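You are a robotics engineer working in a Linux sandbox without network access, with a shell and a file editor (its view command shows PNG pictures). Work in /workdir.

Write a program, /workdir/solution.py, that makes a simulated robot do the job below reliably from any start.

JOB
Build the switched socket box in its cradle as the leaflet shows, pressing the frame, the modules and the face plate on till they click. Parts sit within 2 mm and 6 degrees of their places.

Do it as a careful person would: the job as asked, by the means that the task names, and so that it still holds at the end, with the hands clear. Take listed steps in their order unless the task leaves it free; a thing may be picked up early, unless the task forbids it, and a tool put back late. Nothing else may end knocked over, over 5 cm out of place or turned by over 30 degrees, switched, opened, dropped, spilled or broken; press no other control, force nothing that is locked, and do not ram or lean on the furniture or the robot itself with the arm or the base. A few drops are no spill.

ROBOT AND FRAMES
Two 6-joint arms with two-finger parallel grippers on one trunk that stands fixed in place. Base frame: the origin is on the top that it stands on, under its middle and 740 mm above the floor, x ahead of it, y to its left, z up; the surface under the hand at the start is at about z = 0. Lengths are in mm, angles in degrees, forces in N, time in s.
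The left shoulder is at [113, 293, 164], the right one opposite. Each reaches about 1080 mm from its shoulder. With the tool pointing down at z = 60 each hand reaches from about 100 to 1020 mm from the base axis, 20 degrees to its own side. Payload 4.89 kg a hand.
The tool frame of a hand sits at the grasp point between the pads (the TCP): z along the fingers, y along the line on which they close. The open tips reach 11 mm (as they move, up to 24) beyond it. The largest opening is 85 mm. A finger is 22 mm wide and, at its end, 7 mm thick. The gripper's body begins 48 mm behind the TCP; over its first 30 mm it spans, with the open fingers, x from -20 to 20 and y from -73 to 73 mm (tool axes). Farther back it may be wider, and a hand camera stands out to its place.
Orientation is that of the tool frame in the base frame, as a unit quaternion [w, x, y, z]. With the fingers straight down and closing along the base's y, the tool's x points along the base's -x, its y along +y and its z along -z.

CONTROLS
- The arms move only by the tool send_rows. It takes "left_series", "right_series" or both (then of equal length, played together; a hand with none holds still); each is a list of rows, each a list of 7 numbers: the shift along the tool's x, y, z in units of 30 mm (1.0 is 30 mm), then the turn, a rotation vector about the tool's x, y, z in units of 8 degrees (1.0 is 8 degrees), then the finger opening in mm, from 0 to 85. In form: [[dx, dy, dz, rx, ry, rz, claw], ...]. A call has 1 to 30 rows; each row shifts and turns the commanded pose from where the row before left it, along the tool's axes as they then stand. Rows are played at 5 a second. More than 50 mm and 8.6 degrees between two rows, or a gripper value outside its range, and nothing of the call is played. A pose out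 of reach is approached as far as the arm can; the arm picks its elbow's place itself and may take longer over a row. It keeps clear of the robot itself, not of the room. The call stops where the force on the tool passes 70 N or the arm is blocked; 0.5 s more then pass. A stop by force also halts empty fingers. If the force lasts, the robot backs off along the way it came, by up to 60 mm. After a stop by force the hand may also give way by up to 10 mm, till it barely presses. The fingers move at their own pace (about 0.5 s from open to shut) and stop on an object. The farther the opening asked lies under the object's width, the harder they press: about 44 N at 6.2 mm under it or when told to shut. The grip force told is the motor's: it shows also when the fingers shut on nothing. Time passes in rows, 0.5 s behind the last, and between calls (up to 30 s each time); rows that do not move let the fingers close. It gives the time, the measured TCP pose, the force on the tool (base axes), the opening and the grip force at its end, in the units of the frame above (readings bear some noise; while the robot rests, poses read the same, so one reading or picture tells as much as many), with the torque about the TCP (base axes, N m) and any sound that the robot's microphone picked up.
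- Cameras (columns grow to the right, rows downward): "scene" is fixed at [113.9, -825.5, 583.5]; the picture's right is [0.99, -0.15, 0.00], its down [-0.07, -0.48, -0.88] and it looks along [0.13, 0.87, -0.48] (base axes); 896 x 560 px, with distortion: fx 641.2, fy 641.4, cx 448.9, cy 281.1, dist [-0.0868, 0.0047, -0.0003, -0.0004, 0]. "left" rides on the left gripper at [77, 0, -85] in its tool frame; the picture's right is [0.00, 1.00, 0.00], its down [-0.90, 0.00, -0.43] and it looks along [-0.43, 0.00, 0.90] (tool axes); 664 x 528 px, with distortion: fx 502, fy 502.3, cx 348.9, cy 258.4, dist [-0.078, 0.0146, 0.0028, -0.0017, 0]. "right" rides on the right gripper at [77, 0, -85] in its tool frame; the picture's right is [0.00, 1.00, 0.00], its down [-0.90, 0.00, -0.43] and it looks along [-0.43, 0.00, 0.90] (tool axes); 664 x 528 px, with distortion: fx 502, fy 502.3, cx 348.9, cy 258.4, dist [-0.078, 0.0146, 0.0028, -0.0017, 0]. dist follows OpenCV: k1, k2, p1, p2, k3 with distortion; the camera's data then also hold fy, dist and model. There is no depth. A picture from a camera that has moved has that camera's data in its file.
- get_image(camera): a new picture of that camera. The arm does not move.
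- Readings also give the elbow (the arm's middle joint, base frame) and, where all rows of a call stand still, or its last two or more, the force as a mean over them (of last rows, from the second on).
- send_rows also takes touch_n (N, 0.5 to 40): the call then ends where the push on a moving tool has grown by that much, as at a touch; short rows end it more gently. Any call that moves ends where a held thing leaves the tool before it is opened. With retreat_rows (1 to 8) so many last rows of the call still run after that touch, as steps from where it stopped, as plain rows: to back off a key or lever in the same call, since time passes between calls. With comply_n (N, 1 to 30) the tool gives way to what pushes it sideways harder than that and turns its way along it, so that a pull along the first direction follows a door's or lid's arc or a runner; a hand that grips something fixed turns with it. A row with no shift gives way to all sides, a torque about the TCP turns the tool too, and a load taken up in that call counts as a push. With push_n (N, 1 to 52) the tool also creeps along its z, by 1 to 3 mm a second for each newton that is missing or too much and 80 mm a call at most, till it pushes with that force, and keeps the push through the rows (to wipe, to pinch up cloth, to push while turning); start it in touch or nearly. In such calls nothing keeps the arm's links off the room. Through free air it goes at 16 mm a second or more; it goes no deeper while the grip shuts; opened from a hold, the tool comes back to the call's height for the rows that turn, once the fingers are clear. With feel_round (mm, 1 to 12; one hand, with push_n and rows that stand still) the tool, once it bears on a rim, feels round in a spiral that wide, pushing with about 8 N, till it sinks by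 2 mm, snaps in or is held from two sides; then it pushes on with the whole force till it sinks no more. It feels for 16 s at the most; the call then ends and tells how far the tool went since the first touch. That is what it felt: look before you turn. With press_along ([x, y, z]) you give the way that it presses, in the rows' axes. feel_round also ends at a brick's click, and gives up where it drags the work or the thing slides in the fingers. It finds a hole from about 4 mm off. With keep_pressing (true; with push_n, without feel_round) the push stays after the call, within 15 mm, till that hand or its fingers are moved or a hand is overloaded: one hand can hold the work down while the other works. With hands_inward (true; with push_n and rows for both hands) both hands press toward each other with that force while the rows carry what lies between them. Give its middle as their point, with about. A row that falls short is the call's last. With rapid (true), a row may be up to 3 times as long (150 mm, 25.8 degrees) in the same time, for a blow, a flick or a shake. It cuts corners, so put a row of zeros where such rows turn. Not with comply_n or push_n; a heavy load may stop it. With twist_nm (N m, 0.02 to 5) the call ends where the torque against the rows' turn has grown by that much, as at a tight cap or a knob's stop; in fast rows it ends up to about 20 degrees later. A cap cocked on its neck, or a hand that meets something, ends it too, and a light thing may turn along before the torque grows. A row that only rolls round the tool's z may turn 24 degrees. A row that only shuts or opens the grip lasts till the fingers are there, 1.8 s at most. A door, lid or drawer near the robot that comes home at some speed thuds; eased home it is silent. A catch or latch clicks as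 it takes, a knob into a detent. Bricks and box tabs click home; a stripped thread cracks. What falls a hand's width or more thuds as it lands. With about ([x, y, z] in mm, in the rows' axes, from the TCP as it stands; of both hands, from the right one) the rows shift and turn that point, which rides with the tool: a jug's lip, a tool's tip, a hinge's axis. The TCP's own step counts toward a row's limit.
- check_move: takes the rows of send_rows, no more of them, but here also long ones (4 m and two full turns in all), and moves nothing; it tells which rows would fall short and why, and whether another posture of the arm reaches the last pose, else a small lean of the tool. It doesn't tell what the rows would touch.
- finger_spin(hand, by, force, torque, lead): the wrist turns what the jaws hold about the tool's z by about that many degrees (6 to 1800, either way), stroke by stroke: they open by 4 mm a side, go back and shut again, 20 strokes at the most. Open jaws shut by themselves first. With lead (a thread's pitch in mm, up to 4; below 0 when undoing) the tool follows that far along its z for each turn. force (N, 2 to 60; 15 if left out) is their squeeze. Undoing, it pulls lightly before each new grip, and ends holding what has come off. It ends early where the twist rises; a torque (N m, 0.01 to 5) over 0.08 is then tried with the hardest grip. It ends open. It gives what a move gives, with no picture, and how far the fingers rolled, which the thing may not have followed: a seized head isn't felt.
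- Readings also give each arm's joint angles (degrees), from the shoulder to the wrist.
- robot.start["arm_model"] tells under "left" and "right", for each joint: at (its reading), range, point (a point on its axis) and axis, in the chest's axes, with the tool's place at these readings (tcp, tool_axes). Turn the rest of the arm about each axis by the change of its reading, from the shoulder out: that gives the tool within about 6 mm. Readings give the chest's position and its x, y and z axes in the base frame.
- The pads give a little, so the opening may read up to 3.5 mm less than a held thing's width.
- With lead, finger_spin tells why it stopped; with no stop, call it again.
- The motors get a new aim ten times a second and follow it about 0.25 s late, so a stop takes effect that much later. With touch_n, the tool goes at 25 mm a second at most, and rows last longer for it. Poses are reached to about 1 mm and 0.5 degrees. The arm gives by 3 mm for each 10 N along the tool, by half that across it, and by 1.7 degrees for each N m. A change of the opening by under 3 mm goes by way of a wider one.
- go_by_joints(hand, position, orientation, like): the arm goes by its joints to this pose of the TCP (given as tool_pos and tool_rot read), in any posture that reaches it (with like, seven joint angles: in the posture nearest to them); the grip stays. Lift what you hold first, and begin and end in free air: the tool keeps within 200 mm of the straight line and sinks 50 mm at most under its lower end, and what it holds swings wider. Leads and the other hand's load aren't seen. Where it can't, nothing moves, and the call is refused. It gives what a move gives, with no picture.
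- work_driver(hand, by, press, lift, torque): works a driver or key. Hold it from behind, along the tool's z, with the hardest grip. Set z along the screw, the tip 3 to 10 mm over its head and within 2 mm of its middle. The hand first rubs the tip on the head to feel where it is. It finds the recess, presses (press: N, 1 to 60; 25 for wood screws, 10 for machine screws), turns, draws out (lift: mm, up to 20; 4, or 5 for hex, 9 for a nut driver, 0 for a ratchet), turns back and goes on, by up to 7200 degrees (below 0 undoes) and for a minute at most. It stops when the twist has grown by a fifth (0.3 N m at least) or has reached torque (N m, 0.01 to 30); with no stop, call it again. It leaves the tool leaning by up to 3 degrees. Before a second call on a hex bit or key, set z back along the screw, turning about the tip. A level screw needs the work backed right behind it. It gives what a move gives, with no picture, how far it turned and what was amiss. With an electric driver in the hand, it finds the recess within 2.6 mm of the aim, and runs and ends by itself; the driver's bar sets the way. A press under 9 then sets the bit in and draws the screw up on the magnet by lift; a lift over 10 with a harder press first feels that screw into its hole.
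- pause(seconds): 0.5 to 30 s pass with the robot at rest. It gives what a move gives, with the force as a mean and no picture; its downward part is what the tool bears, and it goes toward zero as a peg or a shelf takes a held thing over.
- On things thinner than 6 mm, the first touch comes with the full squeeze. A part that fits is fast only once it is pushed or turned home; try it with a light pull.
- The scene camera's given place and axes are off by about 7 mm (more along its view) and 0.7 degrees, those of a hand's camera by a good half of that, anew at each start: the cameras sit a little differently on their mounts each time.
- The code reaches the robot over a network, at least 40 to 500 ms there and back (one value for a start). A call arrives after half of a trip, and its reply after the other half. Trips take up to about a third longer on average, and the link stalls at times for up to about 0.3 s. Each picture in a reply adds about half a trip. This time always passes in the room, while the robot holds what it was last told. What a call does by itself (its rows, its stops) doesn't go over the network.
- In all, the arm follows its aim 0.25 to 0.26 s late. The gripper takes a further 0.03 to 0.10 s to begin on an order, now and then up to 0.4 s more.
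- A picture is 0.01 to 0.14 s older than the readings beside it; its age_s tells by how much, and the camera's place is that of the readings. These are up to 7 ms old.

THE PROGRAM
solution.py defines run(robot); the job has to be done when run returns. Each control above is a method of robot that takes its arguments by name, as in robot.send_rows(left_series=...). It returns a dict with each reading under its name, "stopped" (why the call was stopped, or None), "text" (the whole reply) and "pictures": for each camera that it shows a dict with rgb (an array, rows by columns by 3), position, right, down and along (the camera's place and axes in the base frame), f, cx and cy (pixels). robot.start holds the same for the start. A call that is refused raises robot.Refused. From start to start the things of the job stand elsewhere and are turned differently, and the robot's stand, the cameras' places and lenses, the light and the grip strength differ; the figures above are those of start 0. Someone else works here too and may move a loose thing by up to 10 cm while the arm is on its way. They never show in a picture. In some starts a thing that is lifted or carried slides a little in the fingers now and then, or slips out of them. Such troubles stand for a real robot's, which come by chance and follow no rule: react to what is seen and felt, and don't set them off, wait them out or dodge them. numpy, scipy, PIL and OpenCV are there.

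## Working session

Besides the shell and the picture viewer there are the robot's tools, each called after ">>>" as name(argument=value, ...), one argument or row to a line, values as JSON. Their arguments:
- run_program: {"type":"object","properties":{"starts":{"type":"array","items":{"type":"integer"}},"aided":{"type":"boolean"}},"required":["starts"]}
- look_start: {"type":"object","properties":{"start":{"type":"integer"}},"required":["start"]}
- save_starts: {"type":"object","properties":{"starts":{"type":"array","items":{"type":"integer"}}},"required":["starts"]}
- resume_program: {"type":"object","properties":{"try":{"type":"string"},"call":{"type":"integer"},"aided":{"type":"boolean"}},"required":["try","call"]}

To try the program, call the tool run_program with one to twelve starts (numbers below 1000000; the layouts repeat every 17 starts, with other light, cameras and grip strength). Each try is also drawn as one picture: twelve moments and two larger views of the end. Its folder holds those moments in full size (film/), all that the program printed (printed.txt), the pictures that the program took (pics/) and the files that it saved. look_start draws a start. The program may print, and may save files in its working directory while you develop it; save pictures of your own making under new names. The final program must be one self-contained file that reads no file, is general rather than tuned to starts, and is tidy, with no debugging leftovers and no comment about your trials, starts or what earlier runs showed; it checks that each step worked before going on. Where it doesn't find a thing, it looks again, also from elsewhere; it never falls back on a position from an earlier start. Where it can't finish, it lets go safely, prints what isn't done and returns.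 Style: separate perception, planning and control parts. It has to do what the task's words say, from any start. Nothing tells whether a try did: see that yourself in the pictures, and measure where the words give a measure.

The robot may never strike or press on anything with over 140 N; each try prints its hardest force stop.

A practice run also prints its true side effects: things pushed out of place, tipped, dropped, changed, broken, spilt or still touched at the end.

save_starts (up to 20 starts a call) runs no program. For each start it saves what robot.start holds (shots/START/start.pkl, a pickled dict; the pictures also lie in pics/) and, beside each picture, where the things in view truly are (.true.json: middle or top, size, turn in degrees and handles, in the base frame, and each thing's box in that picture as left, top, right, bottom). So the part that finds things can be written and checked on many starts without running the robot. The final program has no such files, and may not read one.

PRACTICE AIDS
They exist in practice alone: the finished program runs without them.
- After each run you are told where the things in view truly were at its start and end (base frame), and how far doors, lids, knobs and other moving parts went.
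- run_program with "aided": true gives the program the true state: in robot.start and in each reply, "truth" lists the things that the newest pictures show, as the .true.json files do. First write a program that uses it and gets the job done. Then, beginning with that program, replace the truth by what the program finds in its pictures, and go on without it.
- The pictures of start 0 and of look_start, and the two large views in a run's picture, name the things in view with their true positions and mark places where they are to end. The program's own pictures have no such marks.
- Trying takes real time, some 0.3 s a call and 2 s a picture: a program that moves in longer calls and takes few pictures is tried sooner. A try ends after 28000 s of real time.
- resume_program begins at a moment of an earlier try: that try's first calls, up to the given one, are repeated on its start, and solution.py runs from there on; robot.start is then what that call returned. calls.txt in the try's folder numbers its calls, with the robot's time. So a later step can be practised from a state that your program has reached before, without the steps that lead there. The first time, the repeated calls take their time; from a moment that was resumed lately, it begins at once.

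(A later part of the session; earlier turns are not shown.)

```bash
cd /workdir; cat dev/src/22_colour.py dev/src/25_bench.py
```

```text
# ======================================================================================
# Perception: colours, and finding things by them
# ======================================================================================

# Per material, its looks in light, shade and glare: log brightness, log red/green, log blue/green, and their spreads.
TINTS = np.array([
    (MAT, 4.57, -0.21, -0.14, 0.16, 0.035, 0.025), (MAT, 4.10, -0.21, -0.16, 0.40, 0.045, 0.035),
    (MAT, 4.75, -0.13, -0.15, 0.14, 0.040, 0.025), (WOOD, 4.72, 0.17, -0.28, 0.18, 0.030, 0.035),
    (WOOD, 4.25, 0.19, -0.31, 0.40, 0.035, 0.045), (WOOD, 4.55, 0.00, -0.22, 0.25, 0.100, 0.035),
    (BROWN, 4.15, 0.28, -0.37, 0.45, 0.050, 0.060), (BROWN, 4.85, 0.24, -0.26, 0.20, 0.050, 0.050),
    (WHITE, 5.32, 0.03, -0.04, 0.17, 0.025, 0.025), (WHITE, 4.85, 0.04, -0.06, 0.30, 0.045, 0.040),
    (GREY, 4.80, 0.00, 0.00, 0.13, 0.022, 0.022), (GREY, 4.35, 0.02, -0.02, 0.30, 0.040, 0.040),
    (DARK, 3.85, 0.04, -0.03, 0.22, 0.040, 0.035), (DARK, 3.30, 0.04, -0.07, 0.42, 0.075, 0.065),
    (DARK, 4.35, 0.04, -0.04, 0.35, 0.050, 0.050),
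    (RED, 4.25, 1.03, -0.17, 0.30, 0.120, 0.060), (RED, 4.90, 0.60, -0.14, 0.30, 0.170, 0.060),
    (GREEN, 4.40, -0.58, -0.40, 0.22, 0.120, 0.045), (GREEN, 3.70, -0.63, -0.43, 0.35, 0.140, 0.060),
    (BRASS, 4.80, 0.21, -0.62, 0.30, 0.090, 0.130), (BRASS, 4.30, 0.25, -0.90, 0.30, 0.130, 0.150)], np.float32)


def tint_likelihood(tints, row):
    distance = np.square((tints - row[1:4]) / row[4:]) @ np.ones(3, np.float32)
    return np.square(1.0 / np.square(1.0 + distance / 6.0)) / row[4:].prod()


def material_fits(view):
    """For each material and pixel, how well the colour fits, from 0 to 1. The mat and the board give the white balance."""
    logs = np.log(view.rgb + 6.0)
    tints = np.dstack([logs.mean(axis=2), logs[..., 0] - logs[..., 1], logs[..., 2] - logs[..., 1]])
    samples, references = tints[::8, ::8].reshape(-1, 3), TINTS[(0, 3), 1:4]
    cast_of_light = np.zeros(3, np.float32)
    for spread in (0.09, 0.07, 0.05, 0.04, 0.04):
        offsets = samples[:, None] - references - cast_of_light
        weights = np.exp(-0.5 * np.square(offsets / (0.4, spread, spread)).sum(axis=2))
        cast_of_light += (offsets * weights[..., None]).sum(axis=(0, 1)) / (weights.sum() + 20.0)
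    tints -= cast_of_light
    likelihoods = np.zeros((UNKNOWN + 1, *tints.shape[:2]), np.float32)
    likelihoods[UNKNOWN] = 2.0
    for row in TINTS:
        likelihoods[int(row[0])] += tint_likelihood(tints, row)
    return np.sqrt(likelihoods / likelihoods.max(axis=0))


def outline(view, points):
    """The pixel polygon of a convex solid, or None if it lies behind the camera."""
    local = apply(inverse(view.pose), points)
    if np.ptp(local, axis=0).max() > 70.0:
        shares = np.linspace(0.0, 1.0, 9)[:, None, None, None]
        local = (shares * local[:, None] + (1.0 - shares) * local).reshape(-1, 3)
    local = local[local[:, 2] > 10.0]
    return cv2.convexHull(view.pixels(local).round().astype(np.int32)) if len(local) > 2 else None


class Evidence:
    """What each pixel of a view says for each material (up to 1) or for what is known to be there (down to -1)."""

    def __init__(self, view, scene):
        self.view, self.scene = view, list(scene)
        if view.fits is None:
            view.fits = material_fits(view)
        expected = np.zeros(view.fits.shape, np.uint8)
        expected[:BROWN + 1] = 1
        for shape, placed in self.scene + [view.fingers]:
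            margin = 1.5 * view.focal[0] / max(np.linalg.norm(apply(placed, shape.middle) - view.origin), 130.0)
            for points, material in shape.solids:
                polygon = outline(view, apply(placed, points)) if material > BROWN else None
                if polygon is not None:
                    cv2.fillConvexPoly(expected[material], polygon, 1)
                    cv2.polylines(expected[material], [polygon], True, 1, 1 if material == UNKNOWN else int(2 * margin) + 1)
        self.hidden = expected[UNKNOWN] > 0
        expected[UNKNOWN] = 1
        self.odds = (view.fits - (view.fits * expected).max(axis=0)) * ~self.hidden
        self.odds[:, (0, -1)] = self.odds[:, :, (0, -1)] = 0.0
        self.unexplained = self.odds[WHITE:UNKNOWN].max(axis=0) > 0.35

    def index(self, materials, pixels):
        """Where the odds of materials at pixels lie in the flattened array."""
        width, height = self.view.size
        columns = np.minimum(np.maximum(pixels[..., 0] + 0.5, 0.0), width - 1.0).astype(np.int32)
        rows = np.minimum(np.maximum(pixels[..., 1] + 0.5, 0.0), height - 1.0).astype(np.int32)
        return (materials * height + rows) * width + columns

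    def at(self, materials, pixels):
        return self.odds.take(self.index(materials, pixels))


def poses_around(pivot, vectors):
    """The pivot's pose after each of many shifts and turns along its own axes."""
    moves = np.tile(np.eye(4), (len(vectors), 1, 1))
    moves[:, :3, :3], moves[:, :3, 3] = Rotation.from_rotvec(vectors[:, 3:], degrees=True).as_matrix(), vectors[:, :3]
    return pivot @ moves


def fit_colours(evidences, shape, placed, sigmas, frame=None, rounds=7):
    """The pose, within about these sigmas along the given frame's axes, at which a shape covers its colours best."""
    random = np.random.default_rng(0)
    pivot = pose(None if frame is None else frame[:3, :3], apply(placed, shape.middle))
    points, areas, materials = shape.sample(600)
    points, areas = apply(placed, points), areas @ placed[:3, :3].T
    shown = []
    for evidence in evidences:
        sights = points - evidence.view.origin
        ranges, facing = np.linalg.norm(sights, axis=1), -(unit(sights) * unit(areas)).sum(axis=1)
        distances = cast([(shape, placed), *evidence.scene], evidence.view.origin, unit(sights))[0]
        shown.append(np.where(facing > 0.0, distances > ranges - 4.0, facing > -0.3))
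    points, areas = apply(inverse(pivot), points), areas @ pivot[:3, :3]
    mean, spread = np.zeros(6), np.array(sigmas, float)
    for _ in range(rounds):
        vectors = mean + spread * random.standard_normal((100, 6))
        merits = np.zeros(len(vectors))
        for evidence, keep in zip(evidences, shown):
            to_camera = inverse(evidence.view.pose) @ poses_around(pivot, vectors)
            turned = to_camera[:, :3, :3].transpose(0, 2, 1)
            local = points[keep] @ turned + to_camera[:, None, :3, 3]
            weights = np.maximum(-((areas[keep] @ turned) * local).sum(axis=2), 0.0) / np.maximum(local[..., 2], 50.0) ** 3
            merits += (weights * evidence.at(materials[keep], evidence.view.pixels(local))).sum(axis=1)
        merits -= 0.004 * np.abs(merits).max() * np.square(vectors / np.maximum(sigmas, 1e-6)).sum(axis=1)
        best = vectors[np.argsort(-merits)[:12]]
        mean, spread = best.mean(axis=0), 0.35 * spread + 0.75 * best.std(axis=0)
    return pivot @ twist(mean) @ inverse(pivot) @ placed


def agreement(evidence, shape, placed):
    """How well a posed shape explains the colours (up to 1), and the share of it that the view shows."""
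    view = evidence.view
    corners = view.project(apply(placed, shape.corners))
    scale = view.focal[0] / np.linalg.norm(apply(placed, shape.middle) - view.origin)
    low, high = corners.min(axis=0) - 4.0 * scale, corners.max(axis=0) + 4.0 * scale
    stride = max(np.sqrt(np.prod(high - low) / 3000.0), 1.0)
    grid = np.dstack(np.meshgrid(np.arange(low[0], high[0], stride), np.arange(low[1], high[1], stride)))
    pixels = grid.reshape(-1, 2)
    rays = view.rays(pixels)
    distances, materials = cast([(shape, placed)], view.origin, rays)[:2]
    columns, rows = np.clip(pixels + 0.5, 0, view.size - 1).astype(int).T
    covered, open_to_view = np.isfinite(distances), view.inside(pixels, 0.0) & ~evidence.hidden[rows, columns]
    shown = covered & open_to_view & (cast(evidence.scene, view.origin, rays)[0] > distances - 3.0)
    kernel = np.ones((2 * int(3.0 * scale / stride + 0.5) + 1,) * 2, np.uint8)
    around = cv2.dilate(covered.reshape(grid.shape[:2]).astype(np.uint8), kernel).ravel().astype(bool) & ~covered
    spill = (around & open_to_view & evidence.unexplained[rows, columns]).sum()
    support = evidence.at(materials[shown], pixels[shown]).sum()
    return float((support - 0.5 * spill) / max(shown.sum(), 10)), float(shown.sum() / max(covered.sum(), 1))


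def level_under(scene, points):
    """The height of the table, or of what is known to stand on it, under points."""
    heights = np.zeros(len(points))
    for shape, placed in scene:
        above = apply(inverse(placed), np.c_[points[:, :2], np.full(len(points), 300.0)])
        heights = np.maximum(heights, 300.0 - shape.cast(above, np.tile(-placed[2, :3], (len(points), 1)))[0])
    return heights


def set_down(scene, shape, placed, origin=None):
    """The pose moved up or down, or along the line of sight from an origin, till the shape rests on the scene."""
    points = apply(placed, shape.sample(100)[0])
    middle = apply(placed, shape.middle)
    points = middle + (points - middle) * (0.75, 0.75, 1.0)
    lowest = apply(placed, shape.corners)[:, 2].min()
    rise = np.percentile(level_under(scene, points), 80, method="lower") - lowest
    way = UP if origin is None else (origin - middle) / (origin - middle)[2]
    return shift(*(rise * way)) @ placed


@dataclass(eq=False)
class Sighting:
    """A part as the pictures show it."""
    kind: Kind
    pose: np.ndarray
    colours: float
    edges: float
    share: float
    distance: float
    inspected: bool = False

    @property
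    def merit(self):
        """How well the pictures bear it out, with a little in favour of a part that stands upright."""
        return self.colours + self.edges + self.kind.upright_bonus * (self.tilt < 35.0)

    @property
    def clarity(self):
        return self.merit * min(self.share / 0.9, 1.0) + 0.3 * (self.distance < 280.0) + 0.3 * self.inspected

    @property
    def middle(self):
        return apply(self.pose, self.kind.shape.middle)

    @property
    def tilt(self):
        return angle_between(self.pose[:3, 2], UP)


def blobs(evidence):
    """Patches of unexplained pixels that are big enough for a part, the biggest first: pixels and area in square mm."""
    view = evidence.view
    size = max(int(round(1.2 * view.focal[0] / view.origin[2])), 3)
    mask = cv2.morphologyEx(evidence.unexplained.astype(np.uint8), cv2.MORPH_CLOSE, np.ones((2, 2), np.uint8))
    mask = cv2.morphologyEx(mask, cv2.MORPH_OPEN, np.ones((size, size), np.uint8))
    count, labels, stats, centres = cv2.connectedComponentsWithStats(cv2.dilate(mask, np.ones((size + 1, size + 1), np.uint8)))
    ranges = np.linalg.norm(view.on_level(centres, 15.0) - view.origin, axis=1)
    found = []
    for label in np.flatnonzero(stats[:, 4] * (ranges / view.focal[0]) ** 2 > 70.0):
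        pixels = np.argwhere((labels == label) & (mask > 0))[:, ::-1]
        if label and len(pixels):
            found.append((pixels, len(pixels) * (ranges[label] / view.focal[0]) ** 2))
    return sorted(found, key=lambda blob: -blob[1])


def guesses(evidence, pixels, area, shape, rests):
    """For each way of lying, the rough pose at which a shape covers most of a blob, with the area covered."""
    view = evidence.view
    low, high = pixels.min(axis=0), pixels.max(axis=0)
    centre = (low + high) / 2
    spot = view.on_level([centre], 15.0)
    level, sight = level_under(evidence.scene, spot)[0], view.origin - spot[0]
    stride = int(max(3.5 * view.focal[0] / np.linalg.norm(sight), np.sqrt(np.prod(high - low + 1.0) / 200.0)))
    seeds = np.dstack(np.meshgrid(*[np.arange(-span, span + 1) for span in (high - low) // (2 * stride)])).reshape(-1, 2) * stride
    points, areas, materials = shape.sample(260)
    for rest in rests:
        height = level + apply(rest, shape.middle)[2]
        spot = view.on_level([centre], height)[0]
        yaws = np.arange(0.0, 180.0 if abs(rest[2, 2]) > 0.99 else 360.0, 7.5 if shape.half[0] > 30.0 else 15.0)
        poses = poses_around(shift(*spot[:2], level), np.c_[np.zeros((len(yaws), 5)), yaws]) @ rest
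        weights = np.maximum(unit(sight) @ poses[:, :3, :3] @ areas.T, 0.0)
        if weights.sum(axis=1).min() > 3.5 * area:
            continue
        indices = evidence.index(materials, view.project(points @ poses[:, :3, :3].transpose(0, 2, 1) + poses[:, None, :3, 3]))
        merits = np.array([evidence.odds.take(index[weight > 0.0] + (seeds @ (1, view.size[0]))[:, None], mode="clip")
                           @ weight[weight > 0.0] for index, weight in zip(indices, weights)])
        best, seed = np.unravel_index(merits.argmax(), merits.shape)
        if merits.max() > 0.15 * weights[best].sum():
            yield merits.max(), shift(*(view.on_level([centre + seeds[seed]], height)[0] - spot)) @ poses[best]


LYING_STILL = np.array([3.0, 3.0, 0.8, 0.4, 0.4, 10.0])
LYING_ASKEW = np.array([4.0, 4.0, 4.0, 12.0, 12.0, 10.0])
LYING_ANYHOW = np.array([7.0, 7.0, 9.0, 28.0, 28.0, 20.0])


def measure(evidences, kind, placed, sigmas, frame=None):
    """A part's pose in some views, first by its colours and then by its edges, with how well both agree."""
    views, scene = [evidence.view for evidence in evidences], evidences[0].scene
    rough = fit_colours(evidences, kind.shape, placed, sigmas, frame)
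    reach = np.linalg.norm(apply(rough, kind.shape.middle) - views[-1].origin)
    reaches = (5.0, 3.0, 2.0, 1.5) if reach < 280.0 else (3.0, 1.5)
    fitted, edges = fit_edges(views, kind.shape, rough, scene, placed, sigmas, reaches, frame)
    colours, shares = np.array([agreement(evidence, kind.shape, fitted) for evidence in evidences]).T
    return Sighting(kind, fitted, float(colours @ shares / max(shares.sum(), 0.4)), edges, float(shares.max()), reach)


def identify(evidence, pixels, area, kinds):
    """The parts that a blob may be, the likeliest first."""
    candidates = [(merit, kind, placed) for kind in kinds for merit, placed in guesses(evidence, pixels, area, kind.shape, kind.rests)]
    candidates.sort(key=lambda candidate: -candidate[0])
    sightings = []
    for merit, kind, placed in candidates[:5]:
        if merit > 0.65 * candidates[0][0]:
            placed = set_down(evidence.scene, kind.shape, placed, evidence.view.origin)
            sightings.append(measure([evidence], kind, placed, LYING_STILL))
    return sorted(sightings, key=lambda sighting: -sighting.merit)


def find_parts(view, scene, kinds, on_table):
    """All loose parts that a view shows in front of a known scene."""
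    found, tried = [], []
    for _ in range(3):
        evidence = Evidence(view, scene + [(sighting.kind.shape, sighting.pose) for sighting in found])
        evidence.scene, known = list(scene), len(found)
        for pixels, area in blobs(evidence):
            spot = view.on_level([pixels.mean(axis=0)], 15.0)[0]
            if area < 15000.0 and on_table(spot) and not any(np.linalg.norm(spot - other) < 5.0 for other in tried):
                tried.append(spot)
                found += [sighting for sighting in identify(evidence, pixels, area, kinds)[:1] if sighting.merit > 0.55]
        if len(found) == known:
            break
    return found


def scrutinise(evidences, spot, kinds):
    """The part that close views show near a spot, however it lies, or None."""
    starts = []
    for evidence in evidences:
        centre = evidence.view.project(spot)
        near = [(np.linalg.norm(pixels[::7] - centre, axis=1).min(), pixels, area) for pixels, area in blobs(evidence)]
        distance, pixels, area = min(near, key=lambda blob: blob[0], default=(np.inf, None, None))
        if distance < 70.0:
            starts += [start for start in identify(evidence, pixels, area, kinds)[:3] if np.linalg.norm(start.middle - spot) < 60.0]
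    best = None
    for sigmas, handicap, good in ((LYING_STILL, 0.0, 0.0), (LYING_ASKEW, 0.09, np.inf), (LYING_ANYHOW, 0.12, 1.15)):
        if best is None or best[0] < good:
            for start in starts:
                sighting = measure(evidences, start.kind, start.pose, sigmas)
                if best is None or sighting.merit - handicap > best[0]:
                    best = (sighting.merit - handicap, sighting)


def find_shell(view):
    """The likeliest sighting of the empty shell in a view, or None. It may be turned the wrong way round."""
    evidence, sightings = Evidence(view, []), []
    for pixels, area in blobs(evidence):
        if 4000.0 < area < 25000.0:
            for _, placed in guesses(evidence, pixels, area, SHELL.shape, [shift(z=BOARD_THICKNESS)]):
                sightings += [measure([evidence], SHELL, placed @ turn("z", flip), np.array([4.0, 4.0, 5.0, 0.4, 0.4, 5.0]))
                              for flip in (0.0, 180.0)]
    return max(sightings, key=lambda sighting: sighting.clarity, default=None)


def board_under(views, shell):
    """The board's pose: that of the shell or turned half round, whichever covers more wood."""
    def wood(placed):
        points = apply(placed, [(x, y, 0.0) for x in range(-270, 280, 20) for y in range(-50, 150, 10)])
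        seen = [(view, pixels[view.inside(pixels)].astype(int)) for view in views for pixels in [view.project(points)]]
        return sum(view.fits[WOOD, pixels[:, 1], pixels[:, 0]].sum() for view, pixels in seen)

    return max((shell, shell @ turn("z", 180.0)), key=wood)


def find_leaflet(view):
    """The pose of the leaflet's foot, a long straight border with the mat before it and paper behind, or None."""
    cell, fits = 3.0, material_fits(view)
    ground = np.dstack(np.meshgrid(np.arange(250.0, 750.0, cell), np.arange(-550.0, 550.0, cell), 0.0))
    pixels = view.project(ground).astype(np.float32)
    paper = cv2.remap(fits[[WHITE, GREY]].max(axis=0) - fits[MAT], pixels[..., 0], pixels[..., 1], cv2.INTER_LINEAR)
    offsets = np.dstack(np.meshgrid(np.arange(-40, 41) * cell, np.arange(-85, 86) * cell, 0.0))
    best = (0.45, None)
    for yaw in np.arange(-24.0, 25.0, 1.5):
        x, y, _ = np.moveaxis(apply(turn("z", -yaw), offsets), -1, 0)
        sheet = (x > 0.0) & (x < 12.0) & (np.abs(y) < 210.0)
        mat = (np.abs(x) < 12.0) & (np.abs(y) < 245.0) & ~sheet
        merits = cv2.filter2D(paper, -1, (sheet * 1.0 - mat) / (sheet.sum() + mat.sum()), borderType=cv2.BORDER_CONSTANT)
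        if merits.max() > best[0]:
            best = (merits.max(), shift(*ground[np.unravel_index(merits.argmax(), merits.shape)]) @ turn("z", yaw))
    return best[1]


# ======================================================================================
# Perception: what is known about the bench
# ======================================================================================

IN_FINGERS = np.array([3.0, 0.5, 3.0, 0.7, 7.0, 0.7])
SLID_IN_FINGERS = np.array([8.0, 0.8, 8.0, 1.5, 20.0, 1.5])
SHELL_PLAY = np.array([1.5, 1.5, 1.0, 0.25, 0.25, 0.7])
NEAR_SEAT = np.array([1.5, 1.5, 2.0, 3.0, 3.0, 3.0])
TRUNK = [((0.0, 0.0, 0.0), (0.0, 0.0, 50.0), 50.0),
         ((22.0, 0.0, 68.0), (-80.0, 0.0, 68.0), 35.0),
         ((0.0, 0.0, 50.0), (-200.0, 0.0, 1000.0), 30.0)]


@dataclass
class Hold:
    """A part in the fingers: its pose in the tool frame and its width between the pads."""
    kind: Kind
    pose: np.ndarray
    width: float


class Bench:
    """Where the fixed things stand, which steps are done and where the loose parts lie."""

    def __init__(self, feet):
        self.shell = self.board = self.leaflet = None
        self.done, self.loose = set(), []
        columns = TRUNK + [((*foot[:2], 0.0), (*foot[:2], 170.0), 85.0) for foot in feet]
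        self.robot = Shape([(np.vstack([disc(x, y, radius, (z, z + radius)) for x, y, z in ends]), UNKNOWN)
                            for *ends, radius in columns])

    @property
    def box(self):
        return box_shape(tuple(sorted(self.done)))

    def kinds_left(self):
        return list(dict.fromkeys(kind for step, (kind, _) in enumerate(LEAFLET_STEPS) if step not in self.done))

    def seat(self, step):
        return self.shell @ LEAFLET_STEPS[step][1]

    def surroundings(self):
        things = [(BOARD, self.board), (self.robot, np.eye(4)), (LEAFLET, self.leaflet)]
        return [(shape, placed) for shape, placed in things if placed is not None]

    def scene(self):
        """Everything but the loose parts, as shapes with their poses."""
        return self.surroundings() + ([] if self.shell is None else [(self.box, self.shell)])

    def on_table(self, spot):
        return spot[0] > -70.0 and abs(spot[1]) < 650.0 and apply(inverse(self.leaflet), spot)[0] < 170.0

    def forget(self, part):
        self.loose = [other for other in self.loose if other is not part]

    def note(self, part):
        """Enters a loose part, in the place of whatever was thought to lie there."""
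        self.loose = [other for other in self.loose if not same_place(other, part)] + [part]

    def take_in(self, view):
        """Brings the list of loose parts up to date with a view."""
        evidence = Evidence(view, self.scene())
        for part in self.loose:
            if view.inside(view.project(part.middle)):
                colours, share = agreement(evidence, part.kind.shape, part.pose)
                if share > 0.5 and colours < -0.1:
                    self.forget(part)
        for part in find_parts(view, self.scene(), self.kinds_left(), self.on_table):
            if all(part.clarity > other.clarity for other in self.loose if same_place(other, part)):
                self.note(part)

    def track_shell(self, view, others=()):
        """Follows the shell within its play in the cradle; tells whether the view bore it out."""
        placed, edges = fit_edges([view], self.box, self.shell, [*self.surroundings(), *others], self.shell, SHELL_PLAY)
        if edges > 0.4:
            self.shell = placed
        return edges > 0.4

    def track_hold(self, view, hold):
        """Measures how a part sits in the fingers; tells whether it was seen there."""
        evidence, expected = Evidence(view, self.scene()), view.tool @ hold.pose
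        seen = measure([evidence], hold.kind, expected, IN_FINGERS, view.tool)
        if seen.edges < 0.55:
            seen = max(seen, measure([evidence], hold.kind, expected, SLID_IN_FINGERS, view.tool), key=lambda fit: fit.merit)
        if seen.edges > 0.3:
            hold.pose = inverse(view.tool) @ seen.pose
        return seen.edges > 0.3

    def seated(self, views, step):
        """Whether the views show a step's part in its seat."""
        kind = LEAFLET_STEPS[step][0]
        scene = self.surroundings() + [(box_shape(tuple(sorted(self.done - {step}))), self.shell)]
        seen = measure([Evidence(view, scene) for view in views], kind, self.seat(step), NEAR_SEAT)
        distance, angle = gap(*(placed @ shift(*kind.shape.middle) for placed in (self.seat(step), seen.pose)))
        return seen.colours > 0.0 and seen.edges > 0.3 and distance < 1.7 and angle < 5.0


def same_place(first, second):
    return np.linalg.norm(first.middle - second.middle) < 0.7 * sum(part.kind.shape.half[:2].min() + 5.0 for part in (first, second))
```

```bash
cd /workdir; cat dev/src/30_kin.py dev/src/35_grasp.py
```

```text
# ======================================================================================
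# Planning: the arms' reach and clearance
# ======================================================================================

CAMERA_IN_TOOL = pose(np.array([[0.0, 1.0, 0.0], [-0.903, 0.0, -0.4297], [-0.4297, 0.0, 0.903]]).T, (77.0, 0.0, -85.0))
CAMERA_LEAN = 25.45
TRAVEL_HEIGHT = 44.0


def tip_depth(opening):
    """How far the finger tips reach beyond the tool's grasp point."""
    return float(np.interp(opening, (0, 10, 20, 30, 40, 50, 60, 70, 85), (24.1, 24.3, 24.0, 23.4, 22.4, 20.9, 18.8, 16.1, 10.5)))


def beads(capsules, spacing=30.0):
    """Spheres (x, y, z, radius) strung along capsules (start, end, radius)."""
    rows = []
    for start, end, radius in capsules:
        start, end = np.asarray(start, float), np.asarray(end, float)
        shares = np.linspace(0.0, 1.0, int(np.linalg.norm(end - start) / spacing) + 2)[:, None]
        rows.append(np.c_[start + shares * (end - start), np.full(len(shares), radius)])
    return np.vstack(rows)


def sphere_gap(first, second):
    return float((cdist(first[:, :3], second[:, :3]) - first[:, 3:] - second[:, 3]).min())


def carried(frame, spheres):
    return np.c_[apply(frame, spheres[:, :3]), spheres[:, 3]]


@lru_cache(maxsize=None)
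def finger_spheres(opening):
    """The two fingers in the tool frame."""
    rows = []
    for x, rise in itertools.product((-8.0, -4.0, 0.0, 4.0, 8.0), (3.0, 7.0, 11.0, 16.0, 22.0, 28.0, 34.0)):
        rows.append((x, 3.2, rise, 3.2))
    for x, rise in itertools.product((-4.0, 0.0, 4.0), (8.5, 13.0, 18.0, 24.0, 30.0)):
        rows.append((x, 10.0, rise, 4.0))
    for x in (-10.0, 0.0, 10.0):
        rows += [(x, 11.0, 44.0, 10.0), (x, 22.0, 54.0, 10.0)]
    finger = np.array(rows)
    finger[:, 1] += opening / 2
    finger[:, 2] = tip_depth(opening) - finger[:, 2]
    return np.vstack([finger, finger * (1, -1, 1, 1)])


HAND_SPHERES = beads([((0, -54, -62), (0, 54, -62), 21.0), ((0, 0, -95), (0, 0, -140), 42.0),
                      ((77, -6, -96), (77, 6, -96), 24.0), ((40, 0, -125), (85, 0, -108), 20.0),
                      ((-55, 0, -110), (-55, 0, -125), 25.0)], 15.0)


def hand_spheres(tool, opening):
    return carried(tool, np.vstack([finger_spheres(opening), HAND_SPHERES]))


class Kinematics:
    """One six-joint arm with the elbow up and the wrist over the tool, worked out as if it were the right one."""

    LIMITS = np.array([[-165.0, 165.0], [-70.0, 100.0], [12.0, 155.0], [-60.0, 265.0], [25.0, 155.0], [-170.0, 170.0]])

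    def __init__(self, model, chest):
        self.mirror = np.diag([1.0, -np.sign(model["point"][0][1]), 1.0, 1.0])
        points = apply(self.mirror, np.array(model["point"]) + chest)
        tcp = apply(self.mirror, np.array(model["tcp"]) + chest)
        self.base = points[0]
        across = unit(points[1] - self.base)
        self.shoulder_offset, self.elbow_offset, self.wrist_offset = ((points[i] - self.base) @ across for i in (1, 3, 6))
        self.upper_arm = np.linalg.norm(np.cross(points[3] - points[1], across))
        self.forearm = np.linalg.norm(points[4] - points[3])
        fingers = unit(tcp - points[6])
        self.wrist = np.linalg.norm(np.cross(points[6] - points[5], fingers))
        self.hand = (tcp - points[5]) @ fingers
        self.foot = apply(self.mirror, self.base)
        side, inner = self.shoulder_offset, self.elbow_offset
        links = [((0, 0, 0, -self.base[2]), (0, 0, 0, 0), 78.0, 7),
                 ((0, 0, 0, 0), (0, 0, side + 15, 0), 68.0, 6),
                 ((0, 0, side, 0), (1, 0, side, 0), 52.0, 13),
                 ((1, 0, side + 15, 0), (1, 0, inner, 0), 62.0, 6),
                 ((1, 0, inner, 0), (2, 0, inner, 0), 44.0, 13),
                 ((2, 0, inner - 20, 0), (2, 0, self.wrist_offset, 0), 45.0, 6),
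                 ((3, -self.wrist - 20, 0, 0), (3, 0, 0, 0), 45.0, 5),
                 ((3, 0, 0, 20), (3, 0, 0, -100), 45.0, 5)]
        ends = np.array([end for link in links for end in link[:2]], float)
        self.link_frames, self.link_ends = ends[:, 0].astype(int), np.c_[ends[:, 1:], np.ones(len(ends))]
        self.link_index = np.repeat(np.arange(len(links)), [link[3] for link in links])
        self.link_radii = np.array([link[2] for link in links])[self.link_index]
        shares = np.concatenate([np.linspace(0.0, 1.0, link[3]) for link in links])[:, None]
        picks = np.eye(len(ends))
        self.link_weights = (1.0 - shares) * picks[2 * self.link_index] + shares * picks[2 * self.link_index + 1]

    def joints(self, tool):
        """The joint angles that reach a pose, or None."""
        tool = self.mirror @ tool @ self.mirror
        centre = tool[:3, 3] - self.hand * tool[:3, 2] - self.base
        radius = np.hypot(*centre[:2])
        if radius < self.wrist_offset + 20.0:
            return None
        pan = heading(centre) - np.degrees(np.arcsin(self.wrist_offset / radius))
        local = turn("z", -pan)[:3, :3]
        axes, centre = local @ tool[:3, :3], local @ centre
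        link = unit(np.cross(axes[:, 2], (0.0, 1.0, 0.0)))
        out, _, high = centre - self.wrist * link
        cosine = (out ** 2 + high ** 2 - self.upper_arm ** 2 - self.forearm ** 2) / (2 * self.upper_arm * self.forearm)
        if abs(cosine) > 1.0:
            return None
        elbow = np.arccos(cosine)
        lift = np.arctan2(out, high) - np.arctan2(self.forearm * np.sin(elbow), self.upper_arm + self.forearm * cosine)
        pitch = np.arctan2(-link[2], link[0])
        angles = np.r_[pan, np.degrees([lift, elbow, lift + elbow - pitch, np.arccos(axes[1, 2]),
                                        np.arctan2(link @ axes[:, 1], -link @ axes[:, 0])])]
        inside = np.all(angles >= self.LIMITS[:, 0]) and np.all(angles <= self.LIMITS[:, 1])
        return angles if inside else None

    def forward(self, angles):
        """The tool's pose and spheres along the links at these joint angles."""
        pan, lift, elbow, wrist, tilt, roll = angles
        base = shift(*self.base) @ turn("z", pan)
        upper = base @ turn("y", lift) @ shift(z=self.upper_arm)
        fore = upper @ turn("y", elbow) @ shift(z=self.forearm)
        centre = fore @ turn("y", -wrist) @ shift(self.wrist, self.wrist_offset) @ turn("x", 90.0 - tilt)
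        tool = centre @ turn("z", -roll) @ TOOL_DOWN @ shift(z=self.hand)
        frames = self.mirror @ np.array([base, upper, fore, centre])
        ends = np.einsum("nij,nj->ni", frames[self.link_frames], self.link_ends)[:, :3]
        return self.mirror @ tool @ self.mirror, np.c_[self.link_weights @ ends, self.link_radii]


@dataclass
class Block:
    """A box that the hands must keep out of."""
    pose: np.ndarray
    half: np.ndarray
    owner: object = None


def blocks_of(shape, placed, owner=None):
    spans = [(points.min(axis=0), points.max(axis=0)) for points, _ in shape.solids]
    return [Block(placed @ shift(*(low + high) / 2), (high - low) / 2, owner) for low, high in spans]


def bench_blocks(bench):
    """The obstacles on the bench. What lies behind the leaflet, or far out before it is found, counts as a wall."""
    if bench.leaflet is None:
        return [Block(shift(1100.0), np.array([500.0, 2000.0, 2000.0])), Block(shift(880.0), np.array([500.0, 2000.0, 270.0]))]
    blocks = [Block(shift(apply(bench.leaflet, (190.0, 0.0, 0.0))[0] + 500.0), np.array([500.0, 2000.0, 2000.0])),
              Block(bench.leaflet @ turn("y", 35.0) @ shift(58.0, 0.0, 160.0), np.array([60.0, 218.0, 165.0]))]
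    if bench.shell is not None:
        blocks += blocks_of(BOARD, bench.board) + blocks_of(bench.box, bench.shell)
    return blocks + [block for part in bench.loose for block in blocks_of(part.kind.shape, part.pose, part)]


class Space:
    """What one arm has to keep clear of: the table, blocks on it, the trunk and the other arm."""

    def __init__(self, kinematics, blocks, robot_spheres):
        self.kinematics = kinematics
        self.blocks = blocks
        self.robot_spheres = robot_spheres
        self.frames = np.array([inverse(block.pose) for block in blocks]).reshape(-1, 4, 4)
        self.halves = np.array([block.half for block in blocks]).reshape(-1, 3)

    def without(self, owner):
        return Space(self.kinematics, [block for block in self.blocks if block.owner is not owner], self.robot_spheres)

    def room(self, spheres):
        """The least distance of spheres from the table and the blocks, up to 40 mm."""
        least = min((spheres[:, 2] - spheres[:, 3]).min(), 40.0)
        middle = spheres[:, :3].mean(axis=0)
        extent = (np.linalg.norm(spheres[:, :3] - middle, axis=1) + spheres[:, 3]).max()
        near = (np.abs(self.frames[:, :3, :3] @ middle + self.frames[:, :3, 3]) - self.halves).max(axis=1) < extent + 40.0
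        if near.any():
            local = spheres[:, :3] @ self.frames[near, :3, :3].transpose(0, 2, 1) + self.frames[near, None, :3, 3]
            outside = np.abs(local) - self.halves[near, None]
            distances = np.linalg.norm(np.maximum(outside, 0.0), axis=2) + np.minimum(outside.max(axis=2), 0.0)
            least = min(least, (distances - spheres[:, 3]).min())
        return float(least)

    def finger_room(self, tool, opening):
        return self.room(carried(tool, finger_spheres(opening)))

    def arm_room(self, tool):
        """The least distance of the hand's body and the arm's outer links from anything; below 0 if out of reach."""
        angles = self.kinematics.joints(tool)
        if angles is None:
            return -100.0
        links, index = self.kinematics.forward(angles)[1], self.kinematics.link_index
        hand = carried(tool, HAND_SPHERES)
        wrist = np.vstack([hand, links[index >= 5]])
        moving = np.vstack([hand, links[index >= 2]])
        return min(self.room(wrist), sphere_gap(moving, self.robot_spheres), sphere_gap(wrist, links[index < 3]))

    def allows(self, tool, opening, margin=6.0, load=None):
        """Whether the arm, the fingers and a load (spheres in the tool frame) keep a margin at a pose."""
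        if self.arm_room(tool) < min(margin, 6.0) or self.finger_room(tool, opening) < margin:
            return False
        return load is None or self.room(carried(tool, load)) >= margin


def subdivide(waypoints, step, angle):
    """The poses after the first, with more put in so that none lies farther than a step from the last."""
    path = []
    for start, end in zip(waypoints, waypoints[1:]):
        distance, turning = gap(start, end)
        count = int(np.ceil(max(distance / step, turning / angle) - 1e-6))
        path += [blend(start, end, (i + 1) / count) for i in range(count)]
    return path


def crossing(kinematics, start, end, around):
    """Poses from start to end, straight or around the arm's foot, turning the way that the joints allow."""
    first, last = kinematics.joints(start), kinematics.joints(end)
    if first is None or last is None:
        return None
    count = int(np.ceil(max(gap(start, end)[0] / 40.0, np.abs(last - first).max() / 7.0, 1.0)))
    ends = [tool[:3, 3] - kinematics.foot for tool in (start, end)]
    path = []
    for share in np.linspace(0.0, 1.0, count + 1):
        offset = ends[0] + share * (ends[1] - ends[0])
        if around:
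            radius = np.interp(share, (0, 1), [np.hypot(*point[:2]) for point in ends])
            bearing = np.radians(np.interp(share, (0, 1), [heading(point) for point in ends]))
            offset[:2] = radius * np.cos(bearing), radius * np.sin(bearing)
        path.append(pose(kinematics.forward(first + share * (last - first))[0][:3, :3], kinematics.foot + offset))
    return path


def drawn_in(kinematics, tool):
    """The pose at the same height and bearing, close to the arm's foot, with the fingers straight down."""
    offset = (tool[:3, 3] - kinematics.foot) * (1.0, 1.0, 0.0)
    upright = turned_in_place(tool, swing(tool[:3, 2], -UP))
    return shift(*(unit(offset) * 330.0 - offset)) @ upright


def routes(space, start, goal, opening, load=None, margin=8.0):
    """Free ways from start to goal, the lowest first: up, across and down."""
    kinematics = space.kinematics

    def free(path):
        stages = subdivide(path, 12.0 if min(tool[2, 3] for tool in path) < 140.0 else 30.0, 8.0)
        middle = [tool for tool in stages if min(gap(tool, start)[0], gap(tool, goal)[0]) > 14.0]
        return all(space.allows(tool, opening, margin, load) for i in (3, 1, 2, 0) for tool in middle[i::4])

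    hanging = hand_spheres(np.eye(4), opening) if load is None else np.vstack([hand_spheres(np.eye(4), opening), load])

    def lowest(tool):
        return (apply(tool, hanging[:, :3])[:, 2] - hanging[:, 3]).min()

    low = max(min(start[2, 3], goal[2, 3]), *(tool[2, 3] - lowest(tool) + TRAVEL_HEIGHT + margin for tool in (start, goal)))
    for inward, rise, around in itertools.product((False, True), (0.0, 20.0, 45.0, 90.0, 150.0, 230.0), (False, True)):
        lifted = [shift(z=max(low + rise - tool[2, 3], 0.0)) @ tool for tool in (start, goal)]
        ends = [drawn_in(kinematics, tool) for tool in lifted] if inward else lifted
        across = crossing(kinematics, *ends, around)
        if across is not None and min(map(lowest, across)) > TRAVEL_HEIGHT:
            stretches = [across, [start, lifted[0], ends[0]], [ends[1], lifted[1], goal]]
            if all(free(stretch) for stretch in stretches):
                yield stretches[1] + across + stretches[2]


def viewpoint(target, distance, yaw, lean, mount=CAMERA_IN_TOOL):
    """The tool pose whose camera looks at a point, leaning from straight down toward the heading yaw."""
    camera = turn("z", yaw) @ turn("y", CAMERA_LEAN - lean) @ TOOL_DOWN @ mount
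    return pose(camera[:3, :3], np.asarray(target) - distance * camera[:3, 2]) @ inverse(mount)


def viewpoints(space, scene, target, distance, leans, mount, near, yaws=range(0, 360, 15)):
    """Free tool poses with a clear sight of a point, by the order of the leans and then by the wrist's way from a pose."""
    here = space.kinematics.joints(near)
    for lean in leans:
        tools = [viewpoint(target, distance, yaw, lean, mount) for yaw in yaws]
        angles = [space.kinematics.joints(tool) for tool in tools]
        ways = [np.inf if end is None else np.abs(end - (end if here is None else here)).sum() for end in angles]
        for tool in (tools[i] for i in np.argsort(ways)):
            camera = tool @ mount
            if space.allows(tool, 85.0, 9.0) and cast(scene, camera[:3, 3], camera[None, :3, 2])[0][0] > distance - 25.0:
                yield tool


# ======================================================================================
# Planning: grasps and places
# ======================================================================================

APPROACH = 26.0
RELEASE_GAP = 8.0


@dataclass
class Grasp:
    """The tool's pose in a part's frame, the part's width between the pads and the opening on the way to it."""
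    pose: np.ndarray
    width: float
    gape: float = 0.0


def load_spheres(hold):
    shape = hold.kind.shape
    points = apply(hold.pose, np.vstack([shape.sample(60)[0], box(*zip(shape.low, shape.high))]))
    return np.c_[points, np.full(len(points), 1.0)]


def can_work(space, tool, openings, room):
    """Whether the hand can come to a pose along its z and has this much room there at each of these openings."""
    for back in (0.0, 12.0, APPROACH + 14.0):
        stage = tool @ shift(z=-back)
        if space.arm_room(stage) < 3.0 or min(space.finger_room(stage, opening) for opening in openings) < room:
            return False
    return True


def with_gape(space, part, grasp):
    """The grasp with the widest opening that has room round a part, or None."""
    for extra in (14.0, 7.0):
        if can_work(space, part.pose @ grasp.pose, (grasp.width, grasp.width + extra), 0.7):
            return Grasp(grasp.pose, grasp.width, grasp.width + extra)
    return None


def joint_way(space, start, end):
    angles = [space.kinematics.joints(tool) for tool in (start, end)]
    return np.inf if angles[1] is None else 0.0 if angles[0] is None else float(np.abs(angles[1] - angles[0]).sum())


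def fitting_grasps(space, part, step, seat, near):
    """Grasps by which a part can be picked up and put into a step's seat, the best first, each with the part's frame to use."""
    kind, space = part.kind, space.without(part)
    width, top = 2 * kind.grip_zone[:, 1].max(), kind.grip_zone[:, 2].max()
    outward = np.sign(LEAFLET_STEPS[step][1][0, 3])
    slides = [2.5 * outward] if kind in MODULES else [0.0, 0.3 * kind.shape.half[0], -0.3 * kind.shape.half[0]]
    for slide, tilt in itertools.product(slides, (0.0, 10.0, -10.0)):
        options = []
        for hand_flip, part_flip in itertools.product((0.0, 180.0), repeat=2):
            rise = top - kind.grip_depth + 11.0 * np.sin(np.radians(abs(tilt)))
            in_part = shift(slide, 0.0, rise) @ turn("y", tilt) @ turn("z", hand_flip) @ TOOL_DOWN @ shift(z=-tip_depth(width))
            turned = replace(part, pose=part.pose @ turn("z", part_flip))
            pick, place = turned.pose @ in_part, seat @ in_part
            cost = joint_way(space, near, pick) + joint_way(space, pick, place) + 200.0 * (outward * in_part[0, 0] > 0.0)
            options.append((cost, turned, Grasp(in_part, width)))
        for _, turned, grasp in sorted(options, key=lambda option: option[0]):
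            if can_work(space, seat @ grasp.pose, (width, width + RELEASE_GAP), 0.0) and (grasp := with_gape(space, turned, grasp)):
                yield turned, grasp


def next_rests(part, axis):
    """The ways to lay a part down after rolling it about one of its axes, upright first, with how far each is from upright."""
    rests = [rest @ turn("z", flip) for rest in part.kind.rests for flip in (0.0, 180.0)]
    rests = [rest for rest in rests if abs(rest[2, axis]) < 0.1 and angle_between(rest[2, :3], part.pose[2, :3]) < 125.0]
    return sorted(((angle_between(rest[:3, 2], UP), rest) for rest in rests), key=lambda option: option[0])


def rolling_grasps(part, axis, rest):
    """Grasps across one of a part's axes that keep the fingers off the surface as it lies now and as it is to lie, firmest first."""
    zone = part.kind.grip_zone
    low, high, direction = zone.min(axis=0), zone.max(axis=0), np.eye(3)[axis]
    width = high[axis] - low[axis]
    face = np.array(list(itertools.product(*[[0.0] if i == axis else np.arange(low[i] + 0.75, high[i], 1.5) for i in range(3)])))
    lying = shift(z=-apply(part.pose, part.kind.shape.corners)[:, 2].min()) @ part.pose
    downs = [unit(-placed[2, :3] * (1.0 - direction)) for placed in (lying, rest)]
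    options = []
    for tilt, sign in itertools.product(np.arange(-20.0, 21.0, 5.0), (1.0, -1.0)):
        along = twist(np.r_[0.0, 0.0, 0.0, tilt * direction])[:3, :3] @ unit(downs[0] + downs[1])
        axes = pose(np.array([np.cross(sign * direction, along), sign * direction, along]).T, (low + high) / 2)
        spots = apply(inverse(axes), face)
        slides = np.array([(x, 0.0, z) for x in np.arange(-14.0, 14.1, 1.0) for z in spots[:, 2].min() + np.arange(3.0, 22.0, 1.0)])
        areas = 2.25 * ((np.abs(spots[:, 0] - slides[:, :1]) < 11.0) & (spots[:, 2] < slides[:, 2:])).sum(axis=1)
        tips = np.c_[np.array([-11.0, 11.0]), np.zeros((2, 2))]
        for placed in (lying, rest):
            heights = apply(placed @ axes, slides[:, None] + tips)[..., 2].min(axis=1)
            areas[heights < 1.3] = 0.0
        best = np.argmax(areas - 0.5 * np.abs(slides[:, 0]))
        if areas[best] > 20.0:
            options.append((min(areas[best], 200.0) - abs(tilt), Grasp(axes @ shift(*slides[best]) @ shift(z=-tip_depth(width)), width)))
    return [grasp for _, grasp in sorted(options, key=lambda option: -option[0])]


def free_spots(space, bench, kind, near):
    """Level places with room for a part and the fingers round it, the nearest first."""
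    radius = np.hypot(*kind.shape.half[:2]) + 12.0
    ring = np.vstack([circle(0.0, 0.0, radius), circle(0.0, 0.0, radius / 2), [(0.0, 0.0)]])
    spots = np.array([(x, y) for x in np.arange(140.0, 460.0, 20.0) for y in np.arange(-260.0, 261.0, 20.0)])
    for spot in spots[np.argsort(np.linalg.norm(spots - near[:2], axis=1))]:
        levels = level_under(bench.scene(), spot + ring)
        others = [(part.middle[:2], np.hypot(*part.kind.shape.half[:2])) for part in bench.loose if part.middle is not near]
        lonely = all(np.linalg.norm(spot - middle) > radius + size + 12.0 for middle, size in others if np.any(middle != near[:2]))
        if np.ptp(levels) < 1.0 and levels.max() < BOARD_THICKNESS + 2.0 and lonely:
            if space.room(np.array([[*spot, levels.max() + 50.0, 0.0]])) > 39.0:
                yield np.r_[spot, levels.mean()]


def resting_places(space, bench, hold, rest, tool):
    """Poses on the table in which a part held like this can be laid down, the nearest first."""
    for spot in itertools.islice(free_spots(space, bench, hold.kind, apply(tool @ hold.pose, hold.kind.shape.middle)), 0, 40, 4):
        places = [shift(*spot) @ turn("z", yaw) @ rest for yaw in range(0, 360, 20)]
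        for place in sorted(places, key=lambda place: joint_way(space, tool, place @ inverse(hold.pose))):
            if can_work(space, shift(z=2.0) @ place @ inverse(hold.pose), (hold.width, hold.width + 2 * RELEASE_GAP), 0.5):
                yield place


def rolling_plans(space, bench, part):
    """Ways to move a part to a free spot, rolling it nearer to upright if it is not: a grasp and the way it is to lie."""
    space = space.without(part)
    axes = [axis for axis in (1, 0) if abs(part.pose[2, axis]) < 0.6 and np.ptp(part.kind.grip_zone[:, axis]) < 70.0]
    options = [(tilt, axis, rest) for axis in axes for tilt, rest in next_rests(part, axis) if tilt < max(part.tilt - 45.0, 1.0)]
    if part.tilt > 45.0:
        options += [(200.0, axis, rest) for axis in axes for tilt, rest in next_rests(part, axis) if abs(tilt - part.tilt) < 45.0]
    for _, axis, rest in sorted(options, key=lambda option: (round(option[0] / 45.0), option[1] if part.kind is TERMINAL else 0)):
        for grasp in rolling_grasps(part, axis, rest):
            if grasp := with_gape(space, part, grasp):
                hold = Hold(part.kind, inverse(grasp.pose), grasp.width)
                if next(resting_places(space, bench, hold, rest, part.pose @ grasp.pose), None) is not None:
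                    yield grasp, rest
```

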